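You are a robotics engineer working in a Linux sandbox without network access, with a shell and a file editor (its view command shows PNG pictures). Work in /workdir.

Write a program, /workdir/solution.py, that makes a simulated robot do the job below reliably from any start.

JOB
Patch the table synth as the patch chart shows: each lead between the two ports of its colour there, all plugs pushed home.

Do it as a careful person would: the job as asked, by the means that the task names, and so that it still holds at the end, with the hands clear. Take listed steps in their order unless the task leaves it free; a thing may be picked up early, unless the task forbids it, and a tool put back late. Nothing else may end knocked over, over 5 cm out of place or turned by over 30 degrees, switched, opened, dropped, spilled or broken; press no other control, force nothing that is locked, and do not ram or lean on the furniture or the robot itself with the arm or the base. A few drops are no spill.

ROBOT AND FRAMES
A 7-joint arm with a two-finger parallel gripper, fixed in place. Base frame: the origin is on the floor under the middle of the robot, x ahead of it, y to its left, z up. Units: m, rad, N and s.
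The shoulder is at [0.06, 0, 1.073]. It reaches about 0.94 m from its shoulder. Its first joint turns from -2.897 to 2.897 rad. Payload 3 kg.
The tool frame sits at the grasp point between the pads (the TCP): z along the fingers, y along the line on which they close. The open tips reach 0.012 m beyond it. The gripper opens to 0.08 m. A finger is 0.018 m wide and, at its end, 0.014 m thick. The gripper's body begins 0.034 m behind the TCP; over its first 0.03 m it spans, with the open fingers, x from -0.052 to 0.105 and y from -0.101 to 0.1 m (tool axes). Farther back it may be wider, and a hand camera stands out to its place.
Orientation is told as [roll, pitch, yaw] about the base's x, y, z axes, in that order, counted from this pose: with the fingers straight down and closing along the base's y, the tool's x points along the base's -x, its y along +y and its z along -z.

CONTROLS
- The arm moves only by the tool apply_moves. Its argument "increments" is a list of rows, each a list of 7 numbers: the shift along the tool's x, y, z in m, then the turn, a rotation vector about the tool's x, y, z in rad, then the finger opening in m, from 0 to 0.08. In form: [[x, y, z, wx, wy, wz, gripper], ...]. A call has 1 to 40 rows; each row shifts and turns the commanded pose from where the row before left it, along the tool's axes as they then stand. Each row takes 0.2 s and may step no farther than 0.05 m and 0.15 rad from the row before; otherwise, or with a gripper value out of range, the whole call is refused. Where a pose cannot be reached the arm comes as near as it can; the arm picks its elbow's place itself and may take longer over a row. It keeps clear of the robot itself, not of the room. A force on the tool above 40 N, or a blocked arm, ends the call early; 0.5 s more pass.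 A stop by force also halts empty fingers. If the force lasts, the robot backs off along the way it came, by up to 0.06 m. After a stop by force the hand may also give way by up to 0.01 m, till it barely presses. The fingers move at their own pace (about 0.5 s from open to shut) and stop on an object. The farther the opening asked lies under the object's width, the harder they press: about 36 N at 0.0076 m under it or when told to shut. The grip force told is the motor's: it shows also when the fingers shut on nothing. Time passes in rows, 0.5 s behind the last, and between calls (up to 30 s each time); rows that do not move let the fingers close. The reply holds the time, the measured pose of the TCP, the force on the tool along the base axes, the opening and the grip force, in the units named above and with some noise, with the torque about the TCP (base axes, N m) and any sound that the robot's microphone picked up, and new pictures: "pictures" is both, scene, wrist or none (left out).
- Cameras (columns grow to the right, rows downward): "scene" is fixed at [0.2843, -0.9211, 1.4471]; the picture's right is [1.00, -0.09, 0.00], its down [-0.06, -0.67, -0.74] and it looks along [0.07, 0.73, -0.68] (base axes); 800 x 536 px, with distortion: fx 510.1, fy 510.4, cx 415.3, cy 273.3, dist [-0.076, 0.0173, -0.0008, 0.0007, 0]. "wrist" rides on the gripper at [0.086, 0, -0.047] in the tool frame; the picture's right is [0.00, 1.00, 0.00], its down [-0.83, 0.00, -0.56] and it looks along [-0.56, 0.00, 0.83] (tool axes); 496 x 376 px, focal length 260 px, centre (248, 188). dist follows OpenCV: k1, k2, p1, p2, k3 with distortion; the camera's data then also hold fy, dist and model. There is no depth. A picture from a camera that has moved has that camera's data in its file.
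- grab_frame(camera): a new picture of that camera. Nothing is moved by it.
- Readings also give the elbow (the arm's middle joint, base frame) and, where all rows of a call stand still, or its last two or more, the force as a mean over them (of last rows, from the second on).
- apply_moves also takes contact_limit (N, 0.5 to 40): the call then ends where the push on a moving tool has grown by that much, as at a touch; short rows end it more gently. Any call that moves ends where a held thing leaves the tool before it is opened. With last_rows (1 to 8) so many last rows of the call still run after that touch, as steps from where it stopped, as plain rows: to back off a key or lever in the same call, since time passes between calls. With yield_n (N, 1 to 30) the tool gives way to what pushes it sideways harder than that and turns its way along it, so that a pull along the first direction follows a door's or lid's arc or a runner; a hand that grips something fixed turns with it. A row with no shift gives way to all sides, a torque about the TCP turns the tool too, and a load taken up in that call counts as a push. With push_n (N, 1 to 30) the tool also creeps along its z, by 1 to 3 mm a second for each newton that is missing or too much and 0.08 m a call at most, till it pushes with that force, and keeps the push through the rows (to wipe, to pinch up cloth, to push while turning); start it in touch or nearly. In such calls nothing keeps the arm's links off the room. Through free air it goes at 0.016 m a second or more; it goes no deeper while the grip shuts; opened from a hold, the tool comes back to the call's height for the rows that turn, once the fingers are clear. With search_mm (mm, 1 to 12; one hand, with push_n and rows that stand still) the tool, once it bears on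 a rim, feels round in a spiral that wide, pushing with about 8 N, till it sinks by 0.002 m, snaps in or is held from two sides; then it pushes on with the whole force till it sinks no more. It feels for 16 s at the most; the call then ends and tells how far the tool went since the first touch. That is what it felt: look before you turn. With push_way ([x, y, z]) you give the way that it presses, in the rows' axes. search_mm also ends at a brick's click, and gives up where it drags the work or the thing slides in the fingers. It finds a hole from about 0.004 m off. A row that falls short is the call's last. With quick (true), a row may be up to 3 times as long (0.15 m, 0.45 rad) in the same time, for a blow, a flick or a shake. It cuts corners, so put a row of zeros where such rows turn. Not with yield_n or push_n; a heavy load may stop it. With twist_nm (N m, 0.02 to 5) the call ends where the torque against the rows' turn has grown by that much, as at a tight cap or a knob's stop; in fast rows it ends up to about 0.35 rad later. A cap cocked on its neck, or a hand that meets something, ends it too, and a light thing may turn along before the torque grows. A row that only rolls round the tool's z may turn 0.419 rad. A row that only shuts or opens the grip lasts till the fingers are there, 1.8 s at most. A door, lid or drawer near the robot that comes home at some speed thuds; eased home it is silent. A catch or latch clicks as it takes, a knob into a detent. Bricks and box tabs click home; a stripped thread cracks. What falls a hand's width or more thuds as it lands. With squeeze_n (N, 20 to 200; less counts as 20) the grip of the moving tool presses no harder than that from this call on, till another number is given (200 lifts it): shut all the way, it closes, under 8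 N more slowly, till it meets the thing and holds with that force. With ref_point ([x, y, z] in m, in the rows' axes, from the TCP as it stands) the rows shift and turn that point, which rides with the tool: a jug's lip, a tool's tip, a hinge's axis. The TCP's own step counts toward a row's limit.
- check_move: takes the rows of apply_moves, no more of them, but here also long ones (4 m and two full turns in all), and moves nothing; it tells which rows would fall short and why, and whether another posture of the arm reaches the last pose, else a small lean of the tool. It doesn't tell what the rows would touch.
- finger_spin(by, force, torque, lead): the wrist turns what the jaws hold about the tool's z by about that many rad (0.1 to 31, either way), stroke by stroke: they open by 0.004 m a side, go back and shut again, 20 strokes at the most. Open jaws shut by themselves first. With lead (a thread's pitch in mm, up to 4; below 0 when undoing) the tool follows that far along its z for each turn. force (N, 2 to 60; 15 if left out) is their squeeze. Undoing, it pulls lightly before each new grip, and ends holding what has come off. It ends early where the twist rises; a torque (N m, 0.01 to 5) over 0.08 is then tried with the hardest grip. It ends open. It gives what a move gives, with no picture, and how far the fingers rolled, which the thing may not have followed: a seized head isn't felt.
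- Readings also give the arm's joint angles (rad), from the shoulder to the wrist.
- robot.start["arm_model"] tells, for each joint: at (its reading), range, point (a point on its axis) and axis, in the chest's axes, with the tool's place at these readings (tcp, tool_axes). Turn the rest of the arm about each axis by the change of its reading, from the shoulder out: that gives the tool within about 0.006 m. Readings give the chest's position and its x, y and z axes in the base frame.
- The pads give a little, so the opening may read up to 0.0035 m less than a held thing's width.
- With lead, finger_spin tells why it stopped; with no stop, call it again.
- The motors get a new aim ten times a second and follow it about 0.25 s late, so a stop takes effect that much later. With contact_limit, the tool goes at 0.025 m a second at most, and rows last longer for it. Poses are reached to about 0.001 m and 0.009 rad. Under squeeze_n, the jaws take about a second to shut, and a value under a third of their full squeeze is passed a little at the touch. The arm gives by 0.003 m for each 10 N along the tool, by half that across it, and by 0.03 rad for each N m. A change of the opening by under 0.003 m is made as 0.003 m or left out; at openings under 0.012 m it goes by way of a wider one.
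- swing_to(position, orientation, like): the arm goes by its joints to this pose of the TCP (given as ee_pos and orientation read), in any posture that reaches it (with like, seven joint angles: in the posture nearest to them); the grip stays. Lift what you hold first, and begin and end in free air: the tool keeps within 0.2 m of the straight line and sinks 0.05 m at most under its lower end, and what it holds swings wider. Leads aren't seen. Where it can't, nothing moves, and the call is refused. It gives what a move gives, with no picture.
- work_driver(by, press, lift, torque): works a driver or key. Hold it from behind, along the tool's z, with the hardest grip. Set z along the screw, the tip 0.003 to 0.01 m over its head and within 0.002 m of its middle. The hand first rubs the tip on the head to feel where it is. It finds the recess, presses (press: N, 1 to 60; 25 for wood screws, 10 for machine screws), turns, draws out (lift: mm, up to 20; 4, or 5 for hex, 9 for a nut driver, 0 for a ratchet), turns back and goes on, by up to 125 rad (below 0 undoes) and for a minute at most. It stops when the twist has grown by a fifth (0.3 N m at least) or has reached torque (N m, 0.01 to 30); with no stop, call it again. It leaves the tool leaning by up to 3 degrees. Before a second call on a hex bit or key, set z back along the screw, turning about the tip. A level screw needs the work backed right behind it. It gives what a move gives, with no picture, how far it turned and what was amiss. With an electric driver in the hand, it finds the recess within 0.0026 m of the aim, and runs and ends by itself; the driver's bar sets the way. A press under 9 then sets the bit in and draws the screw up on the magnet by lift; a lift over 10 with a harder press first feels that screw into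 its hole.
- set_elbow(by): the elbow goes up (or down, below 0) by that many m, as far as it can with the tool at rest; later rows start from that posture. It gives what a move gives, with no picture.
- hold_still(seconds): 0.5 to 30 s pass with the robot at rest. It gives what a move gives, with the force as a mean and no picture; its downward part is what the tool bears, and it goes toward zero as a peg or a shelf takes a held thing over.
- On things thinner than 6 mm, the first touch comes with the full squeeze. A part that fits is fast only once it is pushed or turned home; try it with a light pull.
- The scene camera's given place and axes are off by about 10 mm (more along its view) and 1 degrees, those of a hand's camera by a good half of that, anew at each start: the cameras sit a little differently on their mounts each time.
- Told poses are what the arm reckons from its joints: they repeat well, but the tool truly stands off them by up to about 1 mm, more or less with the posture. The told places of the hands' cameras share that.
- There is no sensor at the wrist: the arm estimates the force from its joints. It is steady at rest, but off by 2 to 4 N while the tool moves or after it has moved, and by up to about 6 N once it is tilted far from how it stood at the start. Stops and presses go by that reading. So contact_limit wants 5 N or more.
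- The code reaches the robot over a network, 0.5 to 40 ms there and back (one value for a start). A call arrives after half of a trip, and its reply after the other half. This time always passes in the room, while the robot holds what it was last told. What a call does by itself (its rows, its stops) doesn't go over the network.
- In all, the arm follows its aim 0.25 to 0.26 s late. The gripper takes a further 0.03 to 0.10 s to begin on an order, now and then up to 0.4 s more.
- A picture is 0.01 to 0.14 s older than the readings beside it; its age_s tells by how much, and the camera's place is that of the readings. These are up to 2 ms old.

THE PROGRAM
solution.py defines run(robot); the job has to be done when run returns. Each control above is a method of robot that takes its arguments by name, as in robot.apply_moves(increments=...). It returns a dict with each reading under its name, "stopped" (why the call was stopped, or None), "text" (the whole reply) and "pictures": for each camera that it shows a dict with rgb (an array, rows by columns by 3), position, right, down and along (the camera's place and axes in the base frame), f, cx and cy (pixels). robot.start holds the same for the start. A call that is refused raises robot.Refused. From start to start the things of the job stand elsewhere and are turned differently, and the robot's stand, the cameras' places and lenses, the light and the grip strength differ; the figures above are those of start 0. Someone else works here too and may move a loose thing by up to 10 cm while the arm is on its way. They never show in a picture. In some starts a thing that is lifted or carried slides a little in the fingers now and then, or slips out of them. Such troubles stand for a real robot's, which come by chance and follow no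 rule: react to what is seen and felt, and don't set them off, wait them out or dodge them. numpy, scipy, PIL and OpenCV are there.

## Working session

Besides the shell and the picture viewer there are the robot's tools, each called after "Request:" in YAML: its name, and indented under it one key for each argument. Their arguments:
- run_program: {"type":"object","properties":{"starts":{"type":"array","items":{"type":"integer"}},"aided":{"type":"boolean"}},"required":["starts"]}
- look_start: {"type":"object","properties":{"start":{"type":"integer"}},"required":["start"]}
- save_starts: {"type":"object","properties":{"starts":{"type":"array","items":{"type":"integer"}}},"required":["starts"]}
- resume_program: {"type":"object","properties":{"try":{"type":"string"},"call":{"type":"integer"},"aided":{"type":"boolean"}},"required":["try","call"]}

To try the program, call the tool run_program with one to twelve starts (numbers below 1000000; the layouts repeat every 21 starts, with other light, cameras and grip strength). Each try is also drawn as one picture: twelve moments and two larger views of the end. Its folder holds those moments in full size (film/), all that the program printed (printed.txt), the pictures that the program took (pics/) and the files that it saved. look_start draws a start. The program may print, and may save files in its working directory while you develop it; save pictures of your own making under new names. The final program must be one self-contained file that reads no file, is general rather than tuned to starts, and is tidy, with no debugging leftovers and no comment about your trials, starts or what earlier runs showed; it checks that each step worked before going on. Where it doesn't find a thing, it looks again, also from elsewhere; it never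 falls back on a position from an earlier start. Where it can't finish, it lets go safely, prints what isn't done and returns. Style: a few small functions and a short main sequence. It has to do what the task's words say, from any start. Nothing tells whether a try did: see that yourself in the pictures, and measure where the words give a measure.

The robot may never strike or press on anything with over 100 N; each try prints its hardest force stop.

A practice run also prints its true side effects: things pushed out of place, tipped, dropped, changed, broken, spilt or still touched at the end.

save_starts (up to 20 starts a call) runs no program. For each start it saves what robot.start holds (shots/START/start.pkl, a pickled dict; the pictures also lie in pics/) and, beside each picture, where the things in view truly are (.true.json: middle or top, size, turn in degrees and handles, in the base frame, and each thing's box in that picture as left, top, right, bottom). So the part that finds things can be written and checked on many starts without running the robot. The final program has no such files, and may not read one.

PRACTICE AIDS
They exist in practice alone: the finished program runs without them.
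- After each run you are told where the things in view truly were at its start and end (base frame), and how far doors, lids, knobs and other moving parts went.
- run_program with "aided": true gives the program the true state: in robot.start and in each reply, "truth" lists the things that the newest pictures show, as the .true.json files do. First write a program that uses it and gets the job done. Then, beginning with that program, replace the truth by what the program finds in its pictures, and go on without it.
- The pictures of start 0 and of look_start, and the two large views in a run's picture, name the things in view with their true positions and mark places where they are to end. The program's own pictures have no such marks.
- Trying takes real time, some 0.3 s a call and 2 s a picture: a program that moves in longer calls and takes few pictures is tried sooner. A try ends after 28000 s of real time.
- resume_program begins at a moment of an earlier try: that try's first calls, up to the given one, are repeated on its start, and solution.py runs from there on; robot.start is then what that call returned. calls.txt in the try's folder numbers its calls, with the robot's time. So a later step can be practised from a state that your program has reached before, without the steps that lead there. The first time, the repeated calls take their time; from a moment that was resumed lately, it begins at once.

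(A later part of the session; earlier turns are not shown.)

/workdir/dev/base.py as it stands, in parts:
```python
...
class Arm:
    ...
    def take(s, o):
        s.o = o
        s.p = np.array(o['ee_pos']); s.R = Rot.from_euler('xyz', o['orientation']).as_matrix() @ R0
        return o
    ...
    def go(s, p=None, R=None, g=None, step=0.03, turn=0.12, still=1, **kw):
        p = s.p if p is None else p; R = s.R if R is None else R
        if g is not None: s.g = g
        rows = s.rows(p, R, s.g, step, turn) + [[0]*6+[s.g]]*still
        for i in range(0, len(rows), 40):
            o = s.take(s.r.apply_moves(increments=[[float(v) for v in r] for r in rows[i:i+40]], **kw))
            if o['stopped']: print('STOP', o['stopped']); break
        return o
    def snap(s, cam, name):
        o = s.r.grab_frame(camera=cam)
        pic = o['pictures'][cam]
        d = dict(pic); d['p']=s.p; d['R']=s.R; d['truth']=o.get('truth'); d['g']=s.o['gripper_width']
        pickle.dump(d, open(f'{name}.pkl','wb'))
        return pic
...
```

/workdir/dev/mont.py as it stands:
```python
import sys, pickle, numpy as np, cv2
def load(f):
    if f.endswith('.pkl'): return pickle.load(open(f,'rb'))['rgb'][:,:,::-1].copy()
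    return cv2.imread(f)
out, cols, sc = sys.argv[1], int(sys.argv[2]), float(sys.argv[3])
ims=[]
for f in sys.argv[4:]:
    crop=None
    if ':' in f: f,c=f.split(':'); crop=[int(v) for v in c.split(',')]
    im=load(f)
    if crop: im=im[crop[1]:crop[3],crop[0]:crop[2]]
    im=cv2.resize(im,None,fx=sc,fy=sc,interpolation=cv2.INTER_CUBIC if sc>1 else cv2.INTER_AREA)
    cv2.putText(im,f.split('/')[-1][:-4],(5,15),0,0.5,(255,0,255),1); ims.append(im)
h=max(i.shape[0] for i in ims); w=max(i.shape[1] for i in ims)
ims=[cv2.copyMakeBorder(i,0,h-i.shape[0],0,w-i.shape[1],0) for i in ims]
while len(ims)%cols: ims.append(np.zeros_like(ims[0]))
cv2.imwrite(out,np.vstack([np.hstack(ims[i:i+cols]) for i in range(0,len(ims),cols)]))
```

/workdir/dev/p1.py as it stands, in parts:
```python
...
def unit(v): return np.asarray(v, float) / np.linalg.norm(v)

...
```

Request:
run_program:
  starts: [0]
  aided: true

```text
start 0: the program ran to its end; ended at 198 s after 170 calls; force stops 7, the hardest at 49 N; side effects: none; picture: runs/011_start0/film.png
truly, at the start (base frame, m): red lead middle [0.458, 0.152, 0.733]; red plug middle [0.461, 0.03, 0.737], turned 19.0 degrees; red plug middle [0.497, 0.036, 0.737], turned 24.0 degrees; yellow lead middle [0.321, -0.586, 0.733]; yellow plug middle [0.312, -0.464, 0.737], turned 168.0 degrees; yellow plug middle [0.348, -0.466, 0.737], turned 45.0 degrees; orange lead middle [0.313, 0.221, 0.733]; orange plug middle [0.305, 0.098, 0.737], turned 174.0 degrees; orange plug middle [0.341, 0.101, 0.737], turned 150.0 degrees; purple lead middle [0.566, -0.544, 0.733]; purple plug middle [0.506, -0.437, 0.737], turned -167.0 degrees; purple plug middle [0.539, -0.424, 0.737], turned 70.0 degrees; blue lead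 middle [0.575, 0.206, 0.733]; blue plug middle [0.575, 0.083, 0.737], turned 25.0 degrees; blue plug middle [0.61, 0.088, 0.737], turned 175.0 degrees; green lead middle [0.414, 0.228, 0.735]
truly, at the end (base frame, m): yellow lead middle [0.321, -0.586, 0.733]; yellow plug middle [0.312, -0.464, 0.737], turned 168.0 degrees; yellow plug middle [0.348, -0.466, 0.737], turned 45.0 degrees; orange lead middle [0.313, 0.221, 0.733]; purple lead middle [0.566, -0.544, 0.733]; purple plug middle [0.506, -0.437, 0.737], turned -167.0 degrees; purple plug middle [0.539, -0.424, 0.737], turned 70.0 degrees; blue lead middle [0.575, 0.206, 0.733]; blue plug middle [0.61, 0.088, 0.737], turned 175.0 degrees; white lead middle [0.437, -0.359, 0.821]; white plug middle [0.383, -0.277, 0.795], turned -42.0 degrees; white plug middle [0.484, -0.318, 0.799], turned -85.0 degrees; table synth middle [0.456, -0.2, 0.758], turned -86.0 degrees; patch chart middle [0.736, -0.22, 0.863], turned -81.0 degrees
top); the commanded pose is now the measured one
  depth 0.0054 [-0.6, 0.5, 2.1] [-0.38, 0.28, -0.09] 0.0128 
STOP stopped in row 7: the force on the tool passed its limit at 42 N (the readings are from after the stop); the commanded pose is now the measured one
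  depth 0.0108 [-0.8, -0.4, 4.6] [-0.04, 0.41, -0.01] 0.0132 
STOP stopped in row 6: the force on the tool passed its limit at 47 N (the readings are from after the stop); the commanded pose is now the measured one
  depth 0.0106 [-2.5, 0.5, 6.8] [-0.12, 0.07, -0.09] 0.013 
STOP stopped in row 6: the force on the tool passed its limit at 44 N (the readings are from after the stop); the commanded pose is now the measured one
  depth 0.0107 [-3.5, 1.5, 8.3] [-0.17, 0.27, -0.13] 0.013 
STOP stopped in row 5: the force on the tool passed its limit at 49 N (the readings are from after the stop); the commanded pose is now the measured one
  depth 0.0108 [-2.6, 1.1, 7.5] [-0.34, 0.26, -0.11] 0.013 
STOP stopped in row 5: the force on the tool passed its limit at 49 N (the readings are from after the stop); the commanded pose is now the measured one
  depth 0.0107 [-3.6, 2.3, 10.6] [-0.17, 0.11, 0.05] 0.013 
4whi [(0.85, array([ 0.4049, -0.4086,  0.737 ]), array([-0.9975,  0.071 ,  0.    ])), (0.59, array([ 0.2306, -0.6987,  0.737 ]), array([0.5226, 0.8526, 0.    ])), (0.58, array([ 0.5969, -0.3673,  0.737 ]), array([ 0.8797, -0.4755,  0.    ]))]
 close 0.8735773445603752 [ 0.4075 -0.409   0.737 ] [-0.9967  0.081   0.    ]
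   0 [0.6, 0.6, -0.6] [-0.38, 0.03, -0.2] 0.0128
   0.15 [0.7, -4.1, -0.4] [-0.32, -0.09, -0.04] 0.0128
   0.3 [-0.8, -8.6, 1.6] [-0.51, -0.08, 0.03] 0.013
   0.5 [2.1, -3.0, -1.4] [-0.45, -0.04, -0.13] 0.0132
   0.75 [1.3, -1.4, -1.0] [-0.62, 0.0, -0.19] 0.0137
   1 [1.0, -3.5, -0.3] [-0.77, -0.28, -0.24] 0.0137
 over t 185.4 p [ 0.3826 -0.2771  0.8365] rpy [-0.004, 0.002, -1.508] F [0.0, 0.6, 0.4] M [-0.31, -0.14, 0.09] g 0.0137 35.6 q [0.106, 0.201, -0.747, 2.63, 0.363, 0.391, 0.538]
  depth 0.0021 [0.5, 0.6, 0.9] [-0.44, 0.1, 0.05] 0.0137 
  depth 0.0057 [1.0, 0.8, 1.3] [-0.26, -0.11, -0.04] 0.0137 
  depth 0.012 [0.4, 4.7, 3.7] [-0.28, 0.3, 0.19] 0.0137 
  depth 0.012 [-3.2, 8.8, 20.6] [-0.24, 0.22, 0.18] 0.0137 
STOP stopped in row 3: the force on the tool passed its limit at 41 N (the readings are from after the stop); the commanded pose is now the measured one
  depth 0.0126 [-1.6, 3.0, 1.1] [-0.28, 0.18, 0.08] 0.0137 
  depth 0.0191 [-6.0, 8.6, 30.5] [-0.36, 0.14, 0.05] 0.0137
```

```bash
cd /workdir && cat runs/011_start0/printed.txt | cut -c1-220; ls runs/011_start0; python3 dev/mont.py v/a.png 4 0.85 runs/011_start0/{3whi_{a,b,c,d,e,f,g,h},4whi_{a,b,c,d,e,f,g,h}}.pkl
```

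```text
1pur [(0.93, array([ 0.5408, -0.4346,  0.737 ]), array([-0.3477,  0.9376,  0.    ])), (0.91, array([ 0.5077, -0.4476,  0.737 ]), array([-0.3543,  0.9351,  0.    ])), (0.43, array([ 0.5998, -0.5965,  0.737 ]), array([ 0.1
 close 0.9396286092720889 [ 0.5415 -0.4349  0.737 ] [-0.3746  0.9272  0.    ]
  truth 1pur_c [-0.0256 -0.0312  0.0391] 90 [0.506, -0.437, 0.737]
  truth 1pur_c [-0.0255  0.0042  0.0391] 90 [0.539, -0.424, 0.737]
   0 [0.2, 1.0, 1.7] [-0.32, -0.11, -0.15] 0.0
   0.15 [0.5, 1.2, 0.7] [-0.23, -0.14, -0.05] 0.0
   0.3 [0.7, 1.4, 0.2] [-0.56, 0.11, -0.13] 0.0
   0.5 [0.3, 1.3, -0.9] [-0.32, -0.09, -0.11] 0.0
   0.75 [0.3, 0.8, -0.1] [-0.09, 0.05, -0.07] 0.0
   1 [-1.0, 0.0, 0.3] [-0.15, -0.09, -0.23] 0.0
 over t 33.1 p [ 0.4308 -0.2691  0.8377] rpy [0.0, 0.002, -1.506] F [1.2, 1.1, 0.4] M [-0.32, 0.2, -0.12] g 0.0 7.2 q [-0.867, 0.208, 0.222, 2.536, -0.112, 0.407, 0.958]
  depth 0.0015 [0.8, 0.8, 0.0] [-0.4, -0.01, 0.0] 0.0 
  depth 0.0067 [1.1, 0.7, 0.8] [-0.4, 0.0, -0.04] 0.0 
  depth 0.0116 [0.3, 0.9, 1.4] [-0.4, 0.09, -0.09] 0.0 
  depth 0.0179 [0.4, 0.8, 1.2] [-0.38, -0.11, 0.14] 0.0 
  depth 0.0238 [0.7, 1.3, 0.4] [-0.4, 0.21, 0.09] 0.0 
  depth 0.0277 [1.0, 1.0, 1.0] [-0.34, 0.25, -0.01] 0.0 
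  depth 0.0311 [1.3, 0.4, -0.1] [-0.23, 0.01, 0.03] 0.0 
  depth 0.0344 [1.8, 1.4, 0.7] [-0.45, 0.24, -0.05] 0.0 
  depth 0.037 [1.0, 1.7, 0.1] [-0.36, 0.08, -0.02] 0.0 
2pur [(0.93, array([ 0.5404, -0.4344,  0.737 ]), array([-0.3476,  0.9376,  0.    ])), (0.91, array([ 0.5075, -0.4473,  0.737 ]), array([-0.3559,  0.9345,  0.    ])), (0.44, array([ 0.572, -0.604,  0.737]), array([ 0.5037
 close 0.9696862060365798 [ 0.5419 -0.4351  0.737 ] [-0.3794  0.9252  0.    ]
  truth 2pur_c [-0.0262 -0.0326  0.0401] 90 [0.506, -0.437, 0.737]
  truth 2pur_c [-0.026   0.0028  0.0403] 90 [0.539, -0.424, 0.737]
   0 [0.1, 0.6, -1.1] [-0.24, -0.07, 0.18] 0.0
   0.15 [0.1, 0.6, -0.7] [-0.3, -0.03, -0.16] 0.0
   0.3 [-0.1, 1.3, 0.1] [-0.29, -0.16, 0.17] 0.0
   0.5 [0.3, 1.9, -0.1] [-0.59, -0.2, -0.18] 0.0
   0.75 [-0.2, 0.2, -0.1] [-0.17, -0.08, -0.36] 0.0
   1 [-1.1, 0.3, -0.1] [-0.23, -0.23, -0.2] 0.0
 over t 82.1 p [ 0.4182 -0.0777  0.8376] rpy [0.004, -0.003, -1.506] F [0.0, 1.9, 0.4] M [-0.55, -0.22, -0.2] g 0.0 5.5 q [-0.347, 0.014, 0.131, 2.833, -0.014, 0.29, 1.304]
  depth 0.002 [0.4, 1.4, 0.4] [-0.4, 0.19, -0.06] 0.0 
  depth 0.0061 [0.2, 1.6, 0.3] [-0.19, 0.18, 0.14] 0.0 
  depth 0.0122 [0.1, 0.7, -0.4] [-0.33, 0.02, -0.03] 0.0 
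  depth 0.018 [0.5, 1.5, -0.3] [-0.32, 0.15, -0.07] 0.0 
  depth 0.0238 [-0.4, 1.6, 0.2] [-0.32, 0.02, 0.03] 0.0 
  depth 0.0279 [0.0, 0.9, 0.4] [-0.54, -0.12, 0.0] 0.0 
  depth 0.0307 [0.1, 1.5, 1.0] [-0.45, 0.02, 0.05] 0.0 
  depth 0.0342 [0.0, 1.4, 1.1] [-0.28, -0.11, 0.01] 0.0 
  depth 0.0372 [-0.6, 1.1, 1.2] [-0.25, -0.24, 0.08] 0.0 
3whi [(0.76, array([ 0.4395, -0.4404,  0.737 ]), array([0.1406, 0.9901, 0.    ])), (0.73, array([ 0.4036, -0.436 ,  0.737 ]), array([0.1519, 0.9884, 0.    ])), (0.59, array([ 0.2315, -0.7024,  0.737 ]), array([0.5232, 0.
 close 0.7664252478586473 [ 0.4398 -0.4475  0.737 ] [0.1272 0.9919 0.    ]
   0 [1.5, -6.9, 0.8] [-0.43, -0.09, 0.02] 0.0128
   0.15 [1.7, -9.0, 3.1] [-0.92, -0.13, -0.14] 0.0128
   0.3 [1.8, -1.7, -0.6] [-0.43, -0.04, -0.1] 0.0128
   0.5 [0.8, -0.8, 0.5] [-0.29, -0.01, -0.24] 0.0126
   0.75 [0.7, 0.6, 0.6] [-0.35, -0.13, -0.12] 0.013
   1 [-0.3, 0.7, -0.1] [-0.29, -0.28, -0.27] 0.013
 over t 131.7 p [ 0.4817 -0.3186  0.8372] rpy [0.002, -0.007, -1.513] F [-0.1, 1.2, 0.4] M [-0.41, -0.02, -0.01] g 0.0126 36.4 q [-0.332, 0.363, -0.297, 2.297, 0.208, 0.501, 0.721]
  depth 0.0019 [0.8, 1.1, 0.5] [-0.48, 0.08, -0.04] 0.0126 
  depth 0.0045 [-0.3, 1.3, 4.9] [-0.37, 0.02, -0.07] 0.0126 
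  depth 0.005 [-2.8, 5.0, 20.7] [-0.3, 0.34, 0.02] 0.0126 
STOP stopped in row 4: the force on the tool passed its limit at 46 N (the readings are from after the stop); the commanded pose is now the measured one
  depth 0.0054 [-0.6, 0.5, 2.1] [-0.38, 0.28, -0.09] 0.0128 
STOP stopped in row 7: the force on the tool passed its limit at 42 N (the readings are from after the stop); the commanded pose is now the measured one
  depth 0.0108 [-0.8, -0.4, 4.6] [-0.04, 0.41, -0.01] 0.0132 
STOP stopped in row 6: the force on the tool passed its limit at 47 N (the readings are from after the stop); the commanded pose is now the measured one
  depth 0.0106 [-2.5, 0.5, 6.8] [-0.12, 0.07, -0.09] 0.013 
STOP stopped in row 6: the force on the tool passed its limit at 44 N (the readings are from after the stop); the commanded pose is now the measured one
  depth 0.0107 [-3.5, 1.5, 8.3] [-0.17, 0.27, -0.13] 0.013 
STOP stopped in row 5: the force on the tool passed its limit at 49 N (the readings are from after the stop); the commanded pose is now the measured one
  depth 0.0108 [-2.6, 1.1, 7.5] [-0.34, 0.26, -0.11] 0.013 
STOP stopped in row 5: the force on the tool passed its limit at 49 N (the readings are from after the stop); the commanded pose is now the measured one
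  depth 0.0107 [-3.6, 2.3, 10.6] [-0.17, 0.11, 0.05] 0.013 
4whi [(0.85, array([ 0.4049, -0.4086,  0.737 ]), array([-0.9975,  0.071 ,  0.    ])), (0.59, array([ 0.2306, -0.6987,  0.737 ]), array([0.5226, 0.8526, 0.    ])), (0.58, array([ 0.5969, -0.3673,  0.737 ]), array([ 0.8797
 close 0.8735773445603752 [ 0.4075 -0.409   0.737 ] [-0.9967  0.081   0.    ]
   0 [0.6, 0.6, -0.6] [-0.38, 0.03, -0.2] 0.0128
   0.15 [0.7, -4.1, -0.4] [-0.32, -0.09, -0.04] 0.0128
   0.3 [-0.8, -8.6, 1.6] [-0.51, -0.08, 0.03] 0.013
   0.5 [2.1, -3.0, -1.4] [-0.45, -0.04, -0.13] 0.0132
   0.75 [1.3, -1.4, -1.0] [-0.62, 0.0, -0.19] 0.0137
   1 [1.0, -3.5, -0.3] [-0.77, -0.28, -0.24] 0.0137
 over t 185.4 p [ 0.3826 -0.2771  0.8365] rpy [-0.004, 0.002, -1.508] F [0.0, 0.6, 0.4] M [-0.31, -0.14, 0.09] g 0.0137 35.6 q [0.106, 0.201, -0.747, 2.63, 0.363, 0.391, 0.538]
  depth 0.0021 [0.5, 0.6, 0.9] [-0.44, 0.1, 0.05] 0.0137 
  depth 0.0057 [1.0, 0.8, 1.3] [-0.26, -0.11, -0.04] 0.0137 
  depth 0.012 [0.4, 4.7, 3.7] [-0.28, 0.3, 0.19] 0.0137 
  depth 0.012 [-3.2, 8.8, 20.6] [-0.24, 0.22, 0.18] 0.0137 
STOP stopped in row 3: the force on the tool passed its limit at 41 N (the readings are from after the stop); the commanded pose is now the measured one
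  depth 0.0126 [-1.6, 3.0, 1.1] [-0.28, 0.18, 0.08] 0.0137 
  depth 0.0191 [-6.0, 8.6, 30.5] [-0.36, 0.14, 0.05] 0.0137 
1pur_a.pkl
1pur_as.pkl
1pur_b.pkl
1pur_c.pkl
1pur_d.pkl
1pur_e.pkl
1pur_f.pkl
1pur_g.pkl
1pur_h.pkl
2pur_a.pkl
2pur_as.pkl
2pur_b.pkl
2pur_c.pkl
2pur_d.pkl
2pur_e.pkl
2pur_f.pkl
2pur_g.pkl
2pur_h.pkl
3whi_a.pkl
3whi_as.pkl
3whi_b.pkl
3whi_c.pkl
3whi_d.pkl
3whi_e.pkl
3whi_f.pkl
3whi_g.pkl
3whi_h.pkl
4whi_a.pkl
4whi_as.pkl
4whi_b.pkl
4whi_c.pkl
4whi_d.pkl
4whi_e.pkl
4whi_f.pkl
4whi_g.pkl
4whi_h.pkl
calls.txt
end.pkl
film
film.png
pics
printed.txt
solution.py
```

View /workdir/v/a.png

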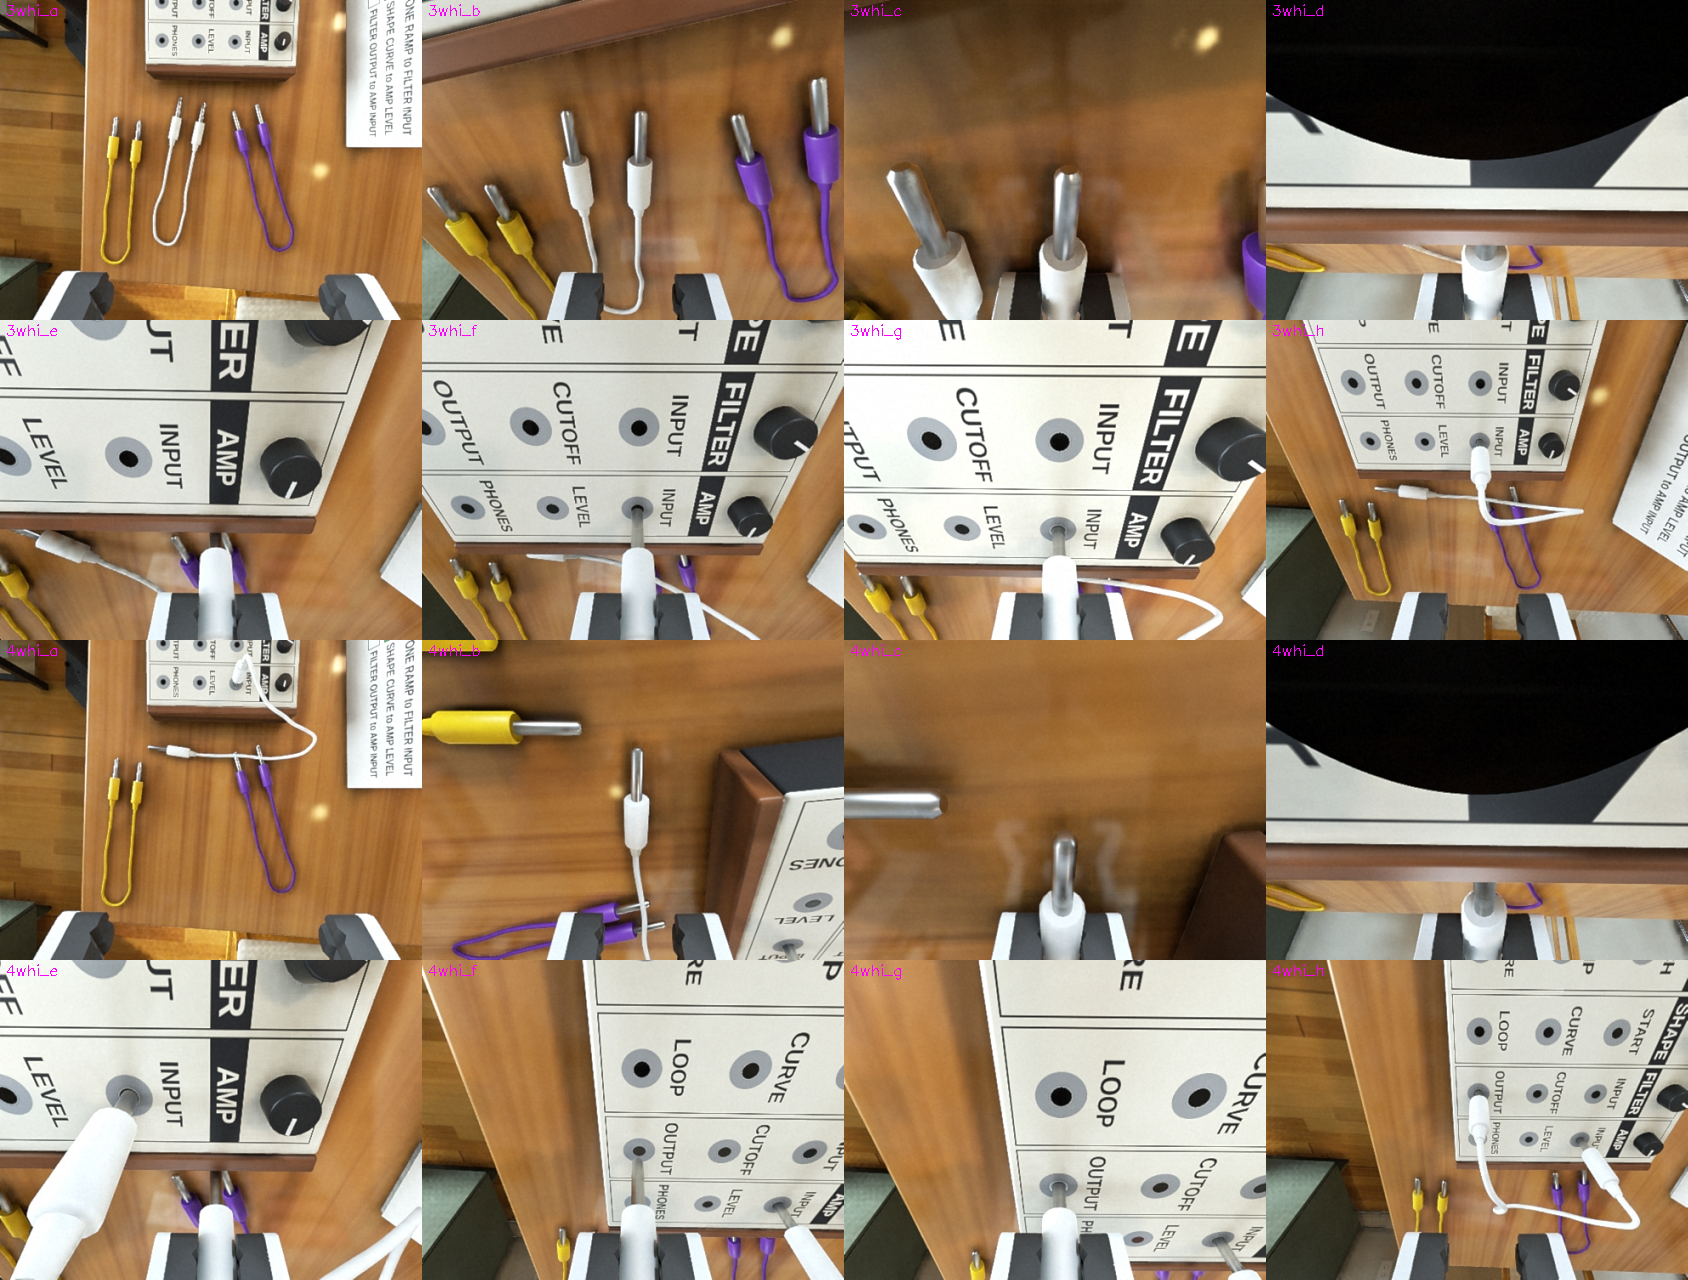

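View /workdir/runs/011_start0/film.png

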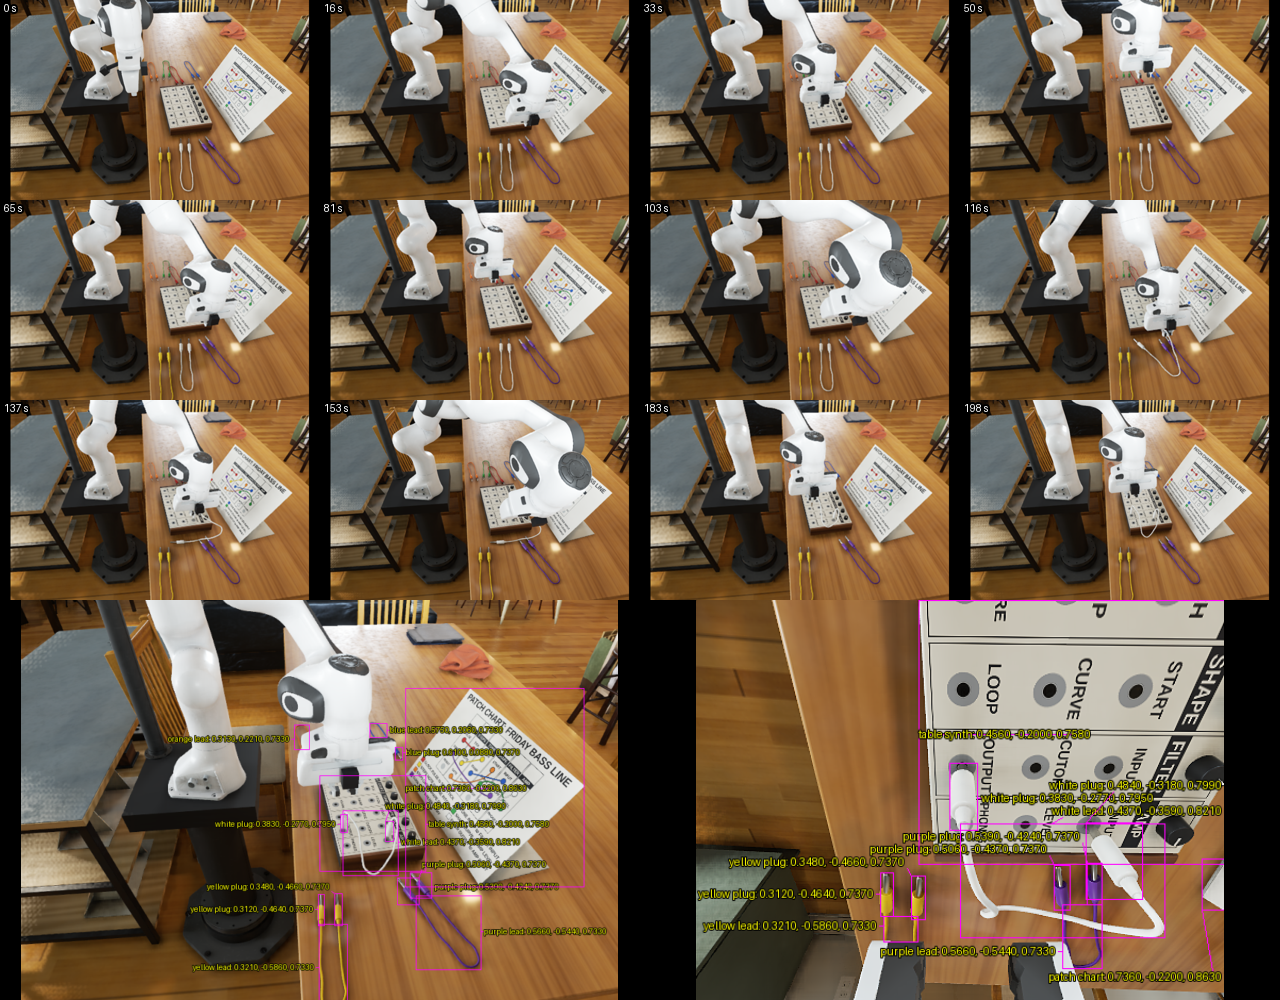

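```bash
cd /workdir && sed -n 85,165p runs/011_start0/calls.txt | cut -c1-150; python3 dev/mont.py v/a.png 4 3 runs/011_start0/{3whi_{c,e,f,g},4whi_{c,e,f,g}}.pkl:180,190,320,376
```

```text
85 97.9 s apply_moves
86 97.9 s grab_frame
87 99.4 s apply_moves
88 103.2 s apply_moves
89 103.2 s grab_frame
90 103.2 s grab_frame
91 106.0 s apply_moves
92 106.0 s grab_frame
93 107.3 s apply_moves
94 108.2 s apply_moves
95 109.9 s apply_moves
96 112.3 s apply_moves
97 112.3 s grab_frame
98 113.6 s apply_moves
99 115.2 s apply_moves
100 116.1 s apply_moves
101 117.0 s apply_moves
102 117.0 s grab_frame
103 118.4 s apply_moves
104 119.9 s apply_moves
105 121.2 s apply_moves
106 122.7 s apply_moves
107 124.5 s apply_moves
108 126.2 s apply_moves
109 126.2 s grab_frame
110 127.2 s apply_moves
111 128.5 s apply_moves
112 129.6 s apply_moves
113 130.7 s apply_moves
114 131.7 s apply_moves
115 131.7 s grab_frame
116 133.2 s apply_moves
117 134.6 s apply_moves
118 135.9 s apply_moves
119 137.1 s apply_moves
120 138.9 s apply_moves
121 140.6 s apply_moves
122 142.2 s apply_moves
123 143.7 s apply_moves
124 145.2 s apply_moves
125 145.2 s grab_frame
126 146.1 s apply_moves
127 148.1 s apply_moves
128 149.8 s apply_moves
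129 149.8 s grab_frame
130 151.2 s apply_moves
131 153.3 s apply_moves
132 153.3 s grab_frame
133 153.3 s grab_frame
134 157.2 s apply_moves
135 157.2 s grab_frame
136 158.4 s apply_moves
137 159.4 s apply_moves
138 160.9 s apply_moves
139 163.2 s apply_moves
140 163.2 s grab_frame
141 164.4 s apply_moves
142 167.7 s apply_moves
143 168.6 s apply_moves
144 169.6 s apply_moves
145 169.6 s grab_frame
146 170.9 s apply_moves
147 172.4 s apply_moves
148 174.0 s apply_moves
149 175.7 s apply_moves
150 177.4 s apply_moves
151 179.2 s apply_moves
152 179.2 s grab_frame
153 180.1 s apply_moves
154 181.4 s apply_moves
155 183.4 s apply_moves
156 184.5 s apply_moves
157 185.4 s apply_moves
158 185.4 s grab_frame
159 187.0 s apply_moves
160 188.1 s apply_moves
161 189.4 s apply_moves
162 190.8 s apply_moves
163 191.9 s apply_moves
164 193.6 s apply_moves
165 193.6 s grab_frame
```

View /workdir/v/a.png

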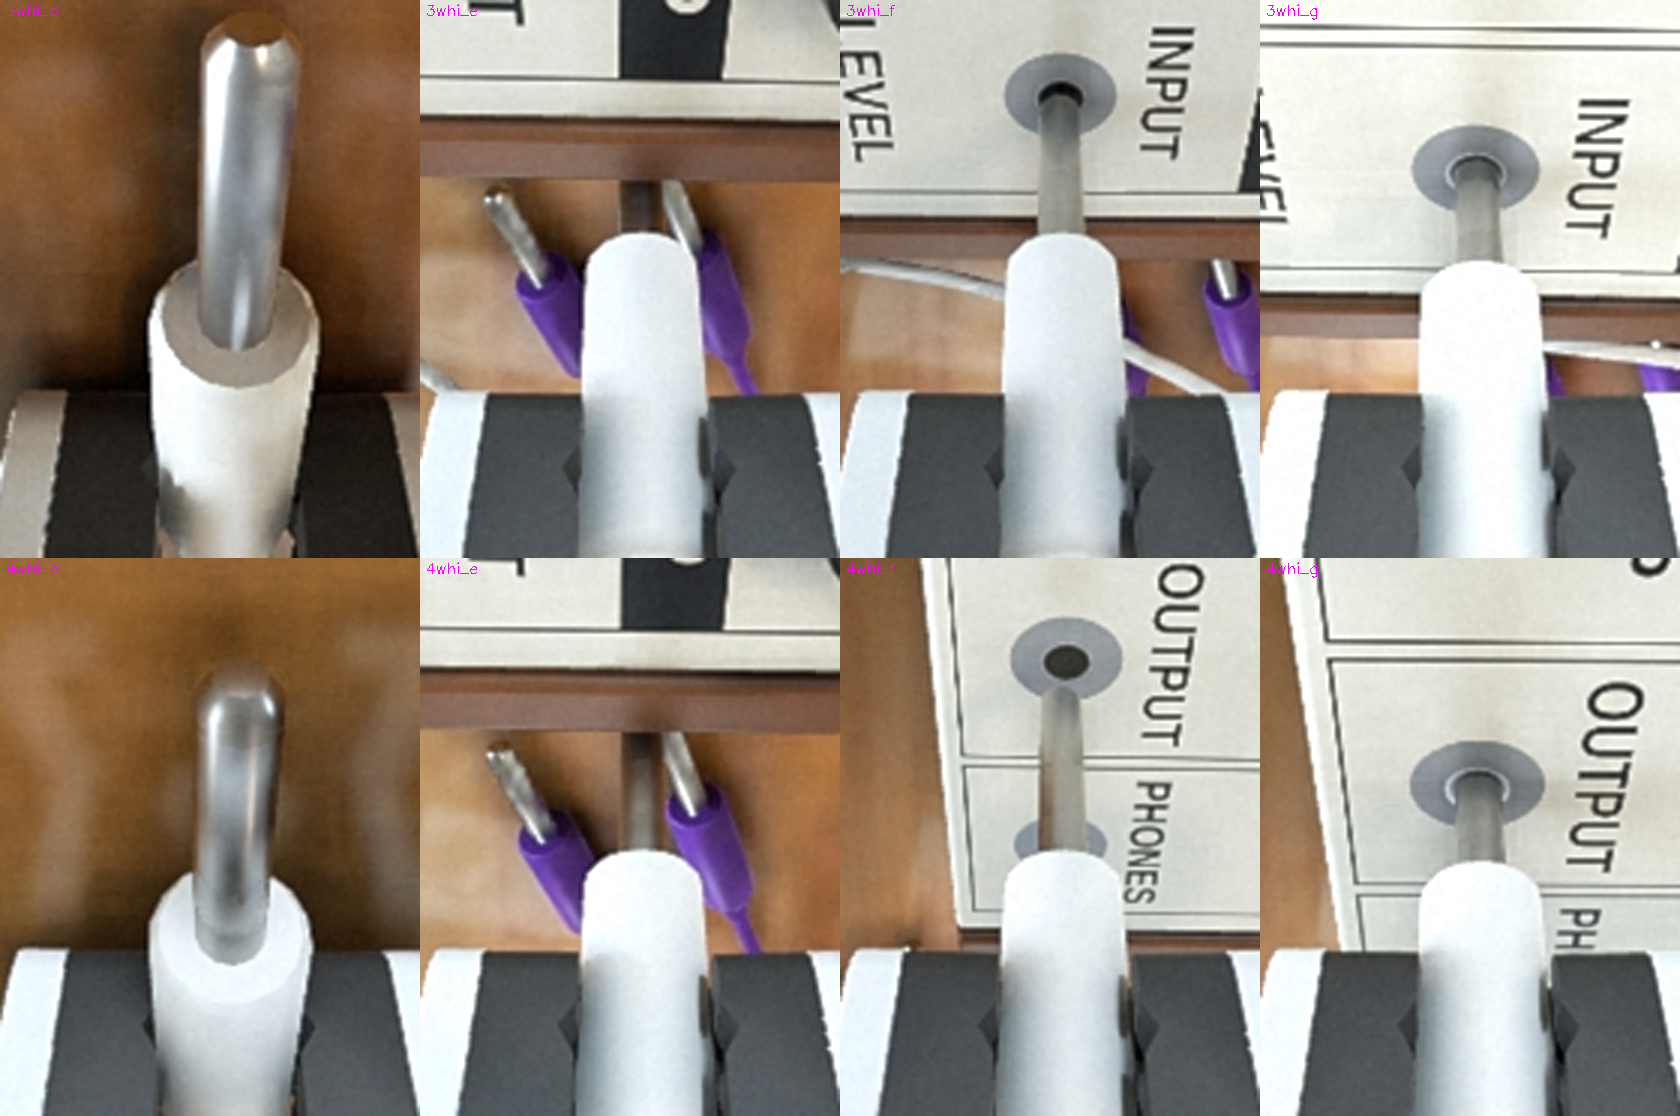

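```bash
cd /workdir && python3 -c "
import pickle
for n in ['3whi_f','3whi_g','4whi_f','4whi_g','4whi_h']:
    d=pickle.load(open(f'runs/011_start0/{n}.pkl','rb')); print(n,d['p'],[(t['name'],t['centre'],t.get('tilt')) for t in d['truth'] if 'white' in t['name']], len(d['truth']))
"
cat > dev/e9.py <<'EOF'
def rows(a,rows,**kw):
    a.take(a.r.apply_moves(increments=[[float(x) for x in r] for r in rows],**kw))
    if a.o['stopped']: print('STOP',a.o['stopped'][:100])
def rep(a,p0,tag):
    print(tag,(a.R.T@(a.p-p0)*1000).round(1),'F',(a.R.T@a.o['force']).round(1),'M',(a.R.T@a.o['moment']).round(2),a.o['orientation'],a.o['gripper_width'],a.o.get('sound',''))
def run(robot):
    a = Arm(robot); a.g=0; p0=a.p.copy(); R=a.R
    a.go(still=3); F0=np.array(a.o['force']); rep(a,p0,'rest')
    for k in range(14):
        a.go(a.p+[0,0,-0.012],R,step=0.003,contact_limit=12,still=0); a.go(still=3); rep(a,p0,'down')
        F=np.array(a.o['force'])-F0
        if np.hypot(*F[:2])>1: a.go(a.p+unit([*F[:2],0])*0.0008+[0,0,0.0005],R,still=2); rep(a,p0,'   side')
    a.snap('wrist','in')
    a.go(g=0.026,still=3); a.go(a.p+[0,0,0.1],step=0.02)
EOF
cat dev/base.py dev/p1.py dev/p2.py dev/e9.py > solution.py
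```

```text
3whi_f [ 0.4817 -0.3186  0.8372] [] 16
3whi_g [ 0.4832 -0.3198  0.8198] [] 16
4whi_f [ 0.3826 -0.2771  0.8365] [] 16
4whi_g [ 0.3836 -0.2764  0.8114] [] 16
4whi_h [ 0.3841 -0.2776  0.9046] [] 16
```

Request:
resume_program:
  try: "011_start0"
  call: 114
  aided: true

```text
start 0: the program ran to its end; ended at 182 s after 40 calls; force stops 0; side effects: none; picture: runs/012_start0/film.png
truly, at the start (base frame, m): red lead middle [0.458, 0.152, 0.733]; red plug middle [0.461, 0.03, 0.737], turned 19.0 degrees; red plug middle [0.497, 0.036, 0.737], turned 24.0 degrees; yellow lead middle [0.321, -0.586, 0.733]; yellow plug middle [0.312, -0.464, 0.737], turned 168.0 degrees; yellow plug middle [0.348, -0.466, 0.737], turned 45.0 degrees; orange lead middle [0.313, 0.221, 0.733]; orange plug middle [0.305, 0.098, 0.737], turned 174.0 degrees; orange plug middle [0.341, 0.101, 0.737], turned 150.0 degrees; purple lead middle [0.566, -0.544, 0.733]; purple plug middle [0.506, -0.437, 0.737], turned -167.0 degrees; purple plug middle [0.539, -0.424, 0.737], turned 70.0 degrees; blue lead middle [0.575, 0.206, 0.733]; blue plug middle [0.575, 0.083, 0.737], turned 25.0 degrees; blue plug middle [0.61, 0.088, 0.737], turned 175.0 degrees; green lead middle [0.414, 0.228, 0.735]
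truly, at the end (base frame, m): red lead middle [0.458, 0.152, 0.733]; yellow lead middle [0.321, -0.586, 0.733]; yellow plug middle [0.312, -0.464, 0.737], turned 168.0 degrees; yellow plug middle [0.348, -0.466, 0.737], turned 45.0 degrees; orange lead middle [0.313, 0.221, 0.733]; orange plug middle [0.305, 0.098, 0.737], turned 174.0 degrees; orange plug middle [0.341, 0.101, 0.737], turned 150.0 degrees; purple lead middle [0.566, -0.544, 0.733]; purple plug middle [0.506, -0.437, 0.737], turned -167.0 degrees; purple plug middle [0.539, -0.424, 0.737], turned 70.0 degrees; green lead middle [0.414, 0.228, 0.735]; green plug middle [0.384, 0.106, 0.737], turned 173.0 degrees; green plug middle [0.422, 0.108, 0.737], turned 177.0 degrees; white lead middle [0.521, -0.392, 0.798]; white plug middle [0.398, -0.408, 0.737], turned 86.0 degrees; white plug middle [0.482, -0.32, 0.801], turned -78.0 degrees
uch as was asked; the commanded pose now lies on the row's line, as far along as the tool got
down [ 0.4  0.9 11. ] F [ 2.1  1.4 -0.2] M [ 0.28 -0.37 -0.03] [0.002, -0.003, -1.508] 0.013 
STOP stopped in row 3: the force on the tool changed by as much as was asked; the commanded pose now lies on the row's line, as far along as the tool got
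down [ 0.8  1.  10.7] F [ 1.1  1.1 -1. ] M [ 0.11 -0.56 -0.01] [0.0, -0.01, -1.508] 0.013 
STOP stopped in row 3: the force on the tool changed by as much as was asked; the commanded pose now lies on the row's line, as far along as the tool got
down [ 0.4  1.  10.7] F [ 1.1  0.6 -1.5] M [-0.01 -0.25 -0.04] [0.0, -0.009, -1.508] 0.013 
   side [ 0.2  0.2 10.7] F [ 3.1  3.  -0.2] M [ 0.11 -0.12 -0.03] [0.012, -0.002, -1.515] 0.013 
STOP stopped in row 4: the force on the tool changed by as much as was asked; the commanded pose now lies on the row's line, as far along as the tool got
down [ 0.1  0.3 10.5] F [ 3.2  3.9 -0.6] M [ 0.07 -0.39 -0.1 ] [0.007, 0.0, -1.513] 0.013 
   side [ 0.3  0.7 10.5] F [ 1.5  2.3 -0.2] M [-0.09 -0.3   0.02] [-0.002, -0.007, -1.513] 0.013 
STOP stopped in row 4: the force on the tool changed by as much as was asked; the commanded pose now lies on the row's line, as far along as the tool got
down [ 0.3  0.8 10.6] F [ 0.6  1.1 -1.2] M [ 0.07 -0.38  0.08] [-0.002, -0.007, -1.505] 0.013 
   side [ 0.2  0.4 10.6] F [ 4.   0.6 -1.3] M [ 0.1  -0.2   0.07] [0.005, -0.003, -1.513] 0.013 
STOP stopped in row 3: the force on the tool changed by as much as was asked; the commanded pose now lies on the row's line, as far along as the tool got
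down [ 0.   0.1 10.3] F [ 4.8  0.5 -2.1] M [ 0.06 -0.51  0.01] [0.005, -0.005, -1.513] 0.013 
   side [ 0.   0.6 10.3] F [ 1.7  2.2 -0. ] M [ 0.02 -0.51  0.08] [-0.002, -0.005, -1.505] 0.013 
STOP stopped in row 4: the force on the tool changed by as much as was asked; the commanded pose now lies on the row's line, as far along as the tool got
down [ 0.   0.6 10.3] F [ 1.1  0.6 -0.8] M [ 0.02 -0.37  0.01] [-0.002, -0.005, -1.512] 0.013 
   side [-0.  -0.1 10.2] F [ 2.6  4.  -0.2] M [-0.05 -0.26 -0.07] [0.009, -0.005, -1.511] 0.013 
STOP stopped in row 4: the force on the tool changed by as much as was asked; the commanded pose now lies on the row's line, as far along as the tool got
down [-0.  -0.1 10.2] F [ 2.4  4.1 -0.5] M [ 0.04 -0.12  0.06] [0.007, -0.005, -1.51] 0.013 
   side [-0.1  0.3 10.2] F [ 1.1  2.7 -0.3] M [ 0.18 -0.31 -0.07] [0.002, -0.005, -1.51] 0.013
```

```bash
cd /workdir && grep -v STOP runs/012_start0/printed.txt | head -14 | cut -c1-220; python3 dev/mont.py v/a.png 2 3 runs/012_start0/in.pkl:150,190,350,376 runs/011_start0/3whi_h.pkl:150,100,350,286
```

```text
rest [-0.   0.1  0. ] F [1.8 1.4 0.6] M [ 0.06 -0.47  0.13] [0.002, -0.005, -1.51] 0.0128 
down [ 0.2  0.3 10.3] F [ 2.3 -0.1 -3.5] M [ 0.21 -0.25  0.08] [0.002, -0.005, -1.51] 0.0128 
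   side [ 0.2  0.3 10.3] F [ 2.3 -0.1 -3.4] M [ 0.22 -0.26  0.08] [0.002, -0.005, -1.51] 0.0128 
down [ 0.6  0.2 11. ] F [ 0.7  3.6 -0.7] M [-0.07 -0.45  0.15] [0.005, -0.007, -1.509] 0.013 
   side [ 0.4  0.7 11. ] F [ 1.1  2.7 -1.5] M [-0.02 -0.29  0.02] [-0.002, -0.005, -1.51] 0.0128 
down [ 0.4  0.9 10.7] F [ 1.   1.4 -2.1] M [ 0.03 -0.22  0.08] [-0.004, -0.005, -1.51] 0.013 
down [ 0.4  1.1 10.7] F [ 1.   1.  -1.8] M [ 0.13 -0.25  0.1 ] [-0.004, -0.005, -1.51] 0.013 
down [ 0.3  0.7 10.5] F [ 1.4  0.9 -2. ] M [ 0.17 -0.25  0.2 ] [0.003, 0.0, -1.508] 0.013 
down [ 0.2  0.8 10.5] F [ 1.6  0.6 -1.7] M [ 0.18 -0.28 -0.07] [0.002, 0.0, -1.508] 0.013 
down [ 0.4  0.9 11. ] F [ 2.1  1.4 -0.2] M [ 0.28 -0.37 -0.03] [0.002, -0.003, -1.508] 0.013 
down [ 0.8  1.  10.7] F [ 1.1  1.1 -1. ] M [ 0.11 -0.56 -0.01] [0.0, -0.01, -1.508] 0.013 
down [ 0.4  1.  10.7] F [ 1.1  0.6 -1.5] M [-0.01 -0.25 -0.04] [0.0, -0.009, -1.508] 0.013 
   side [ 0.2  0.2 10.7] F [ 3.1  3.  -0.2] M [ 0.11 -0.12 -0.03] [0.012, -0.002, -1.515] 0.013 
down [ 0.1  0.3 10.5] F [ 3.2  3.9 -0.6] M [ 0.07 -0.39 -0.1 ] [0.007, 0.0, -1.513] 0.013 
```

View /workdir/v/a.png

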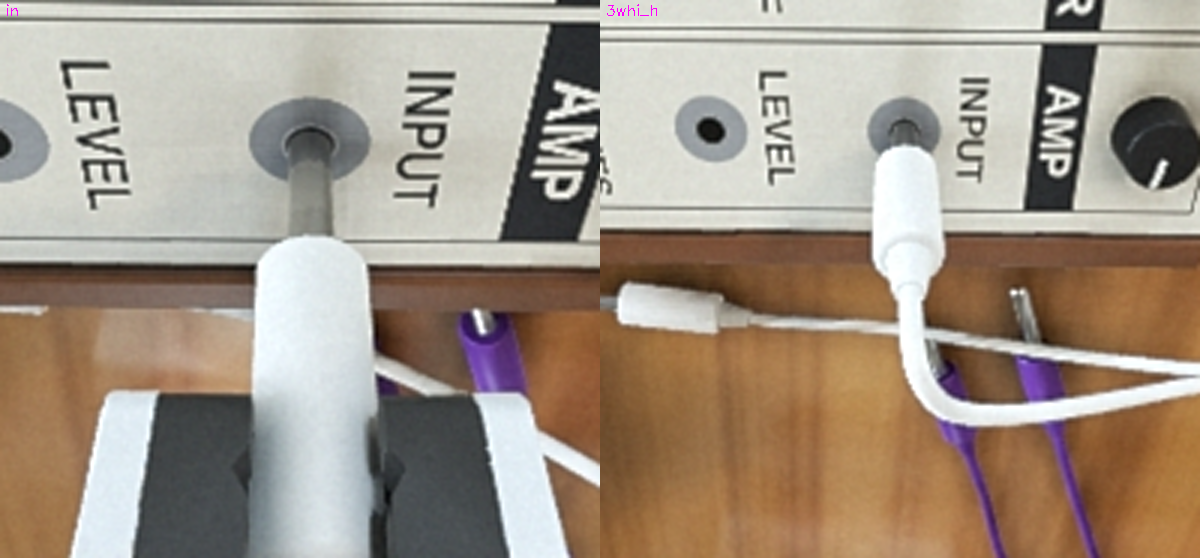

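```bash
cd /workdir && python3 -c "
import json
for t in json.load(open('shots/0/pics/000_scene.true.json')) if 0 else []: pass
import glob
for f in sorted(glob.glob('shots/*/pics/*scene.true.json'))[:21]:
    d=json.load(open(f)); d=d if isinstance(d,list) else d.get('things',d)
    for t in d:
        if 'synth' in t['name']: print(f,t)
" | head -3
python3 - <<'EOF'
import pickle,glob
for f in glob.glob('/workdir/runs/011_start0/*.pkl'):
    for t in pickle.load(open(f,'rb'))['truth']:
        if 'synth' in t['name'] or 'port' in t['name'] or 'white' in t['name']: print(f[-12:],t)
EOF
cat > dev/e9.py <<'EOF'
def rows(a,rows,**kw):
    a.take(a.r.apply_moves(increments=[[float(x) for x in r] for r in rows],**kw))
    if a.o['stopped']: print('STOP',a.o['stopped'][:200])
def rep(a,p0,tag):
    print(tag,(a.R.T@(a.p-p0)*1000).round(1),'F',(a.R.T@a.o['force']).round(1),'M',(a.R.T@a.o['moment']).round(2),a.o['orientation'],a.o['gripper_width'],a.o.get('sound',''))
def run(robot):
    a = Arm(robot); a.g=0; p0=a.p.copy(); R=a.R
    a.go(still=3); F0=np.array(a.o['force']); rep(a,p0,'rest')
    a.go(p0+[0,0,-0.0095],R,step=0.003)
    for ax in (1,0):
      for s in (1,2,3,0,-1,-2,-3,0):
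        a.go(p0+[0,0,-0.0095]+R[:,ax]*s*0.001,R,still=3); rep(a,p0,f'probe {ax} {s}')
    for n in (10,20,30):
        rows(a,[[0]*7]*10,push_n=n); rep(a,p0,f'push {n}')
    a.snap('wrist','in0')
    rows(a,[[0]*7]*10,push_n=30,yield_n=2); rep(a,p0,f'push yield')
    rows(a,[[0]*7]*10,push_n=30,search_mm=4); rep(a,p0,f'push search'); print(a.o['text'])
    a.snap('wrist','in')
    a.go(g=0.026,still=3); a.go(a.p+[0,0,0.1],step=0.02)
EOF
cat dev/base.py dev/p1.py dev/p2.py dev/e9.py > solution.py
```

```text
art0/end.pkl {'name': 'white lead', 'centre': [0.437, -0.359, 0.821], 'corners': [[0.479, -0.381, 0.812], [0.489, -0.319, 0.848], [0.384, -0.278, 0.83], [0.42, -0.413, 0.784]], 'top_z': 0.852}
art0/end.pkl {'name': 'white plug', 'centre': [0.383, -0.277, 0.795], 'size': [0.014, 0.014, 0.074], 'yaw': -42.0, 'tilt': 1, 'foot_top_z': [0.758, 0.833]}
art0/end.pkl {'name': 'white plug', 'centre': [0.484, -0.318, 0.799], 'size': [0.014, 0.014, 0.074], 'yaw': -85.0, 'tilt': 3, 'foot_top_z': [0.762, 0.837]}
art0/end.pkl {'name': 'table synth', 'centre': [0.456, -0.2, 0.758], 'size': [0.32, 0.2, 0.057], 'yaw': -86.0, 'tilt': 0, 'foot_top_z': [0.73, 0.787]}
```

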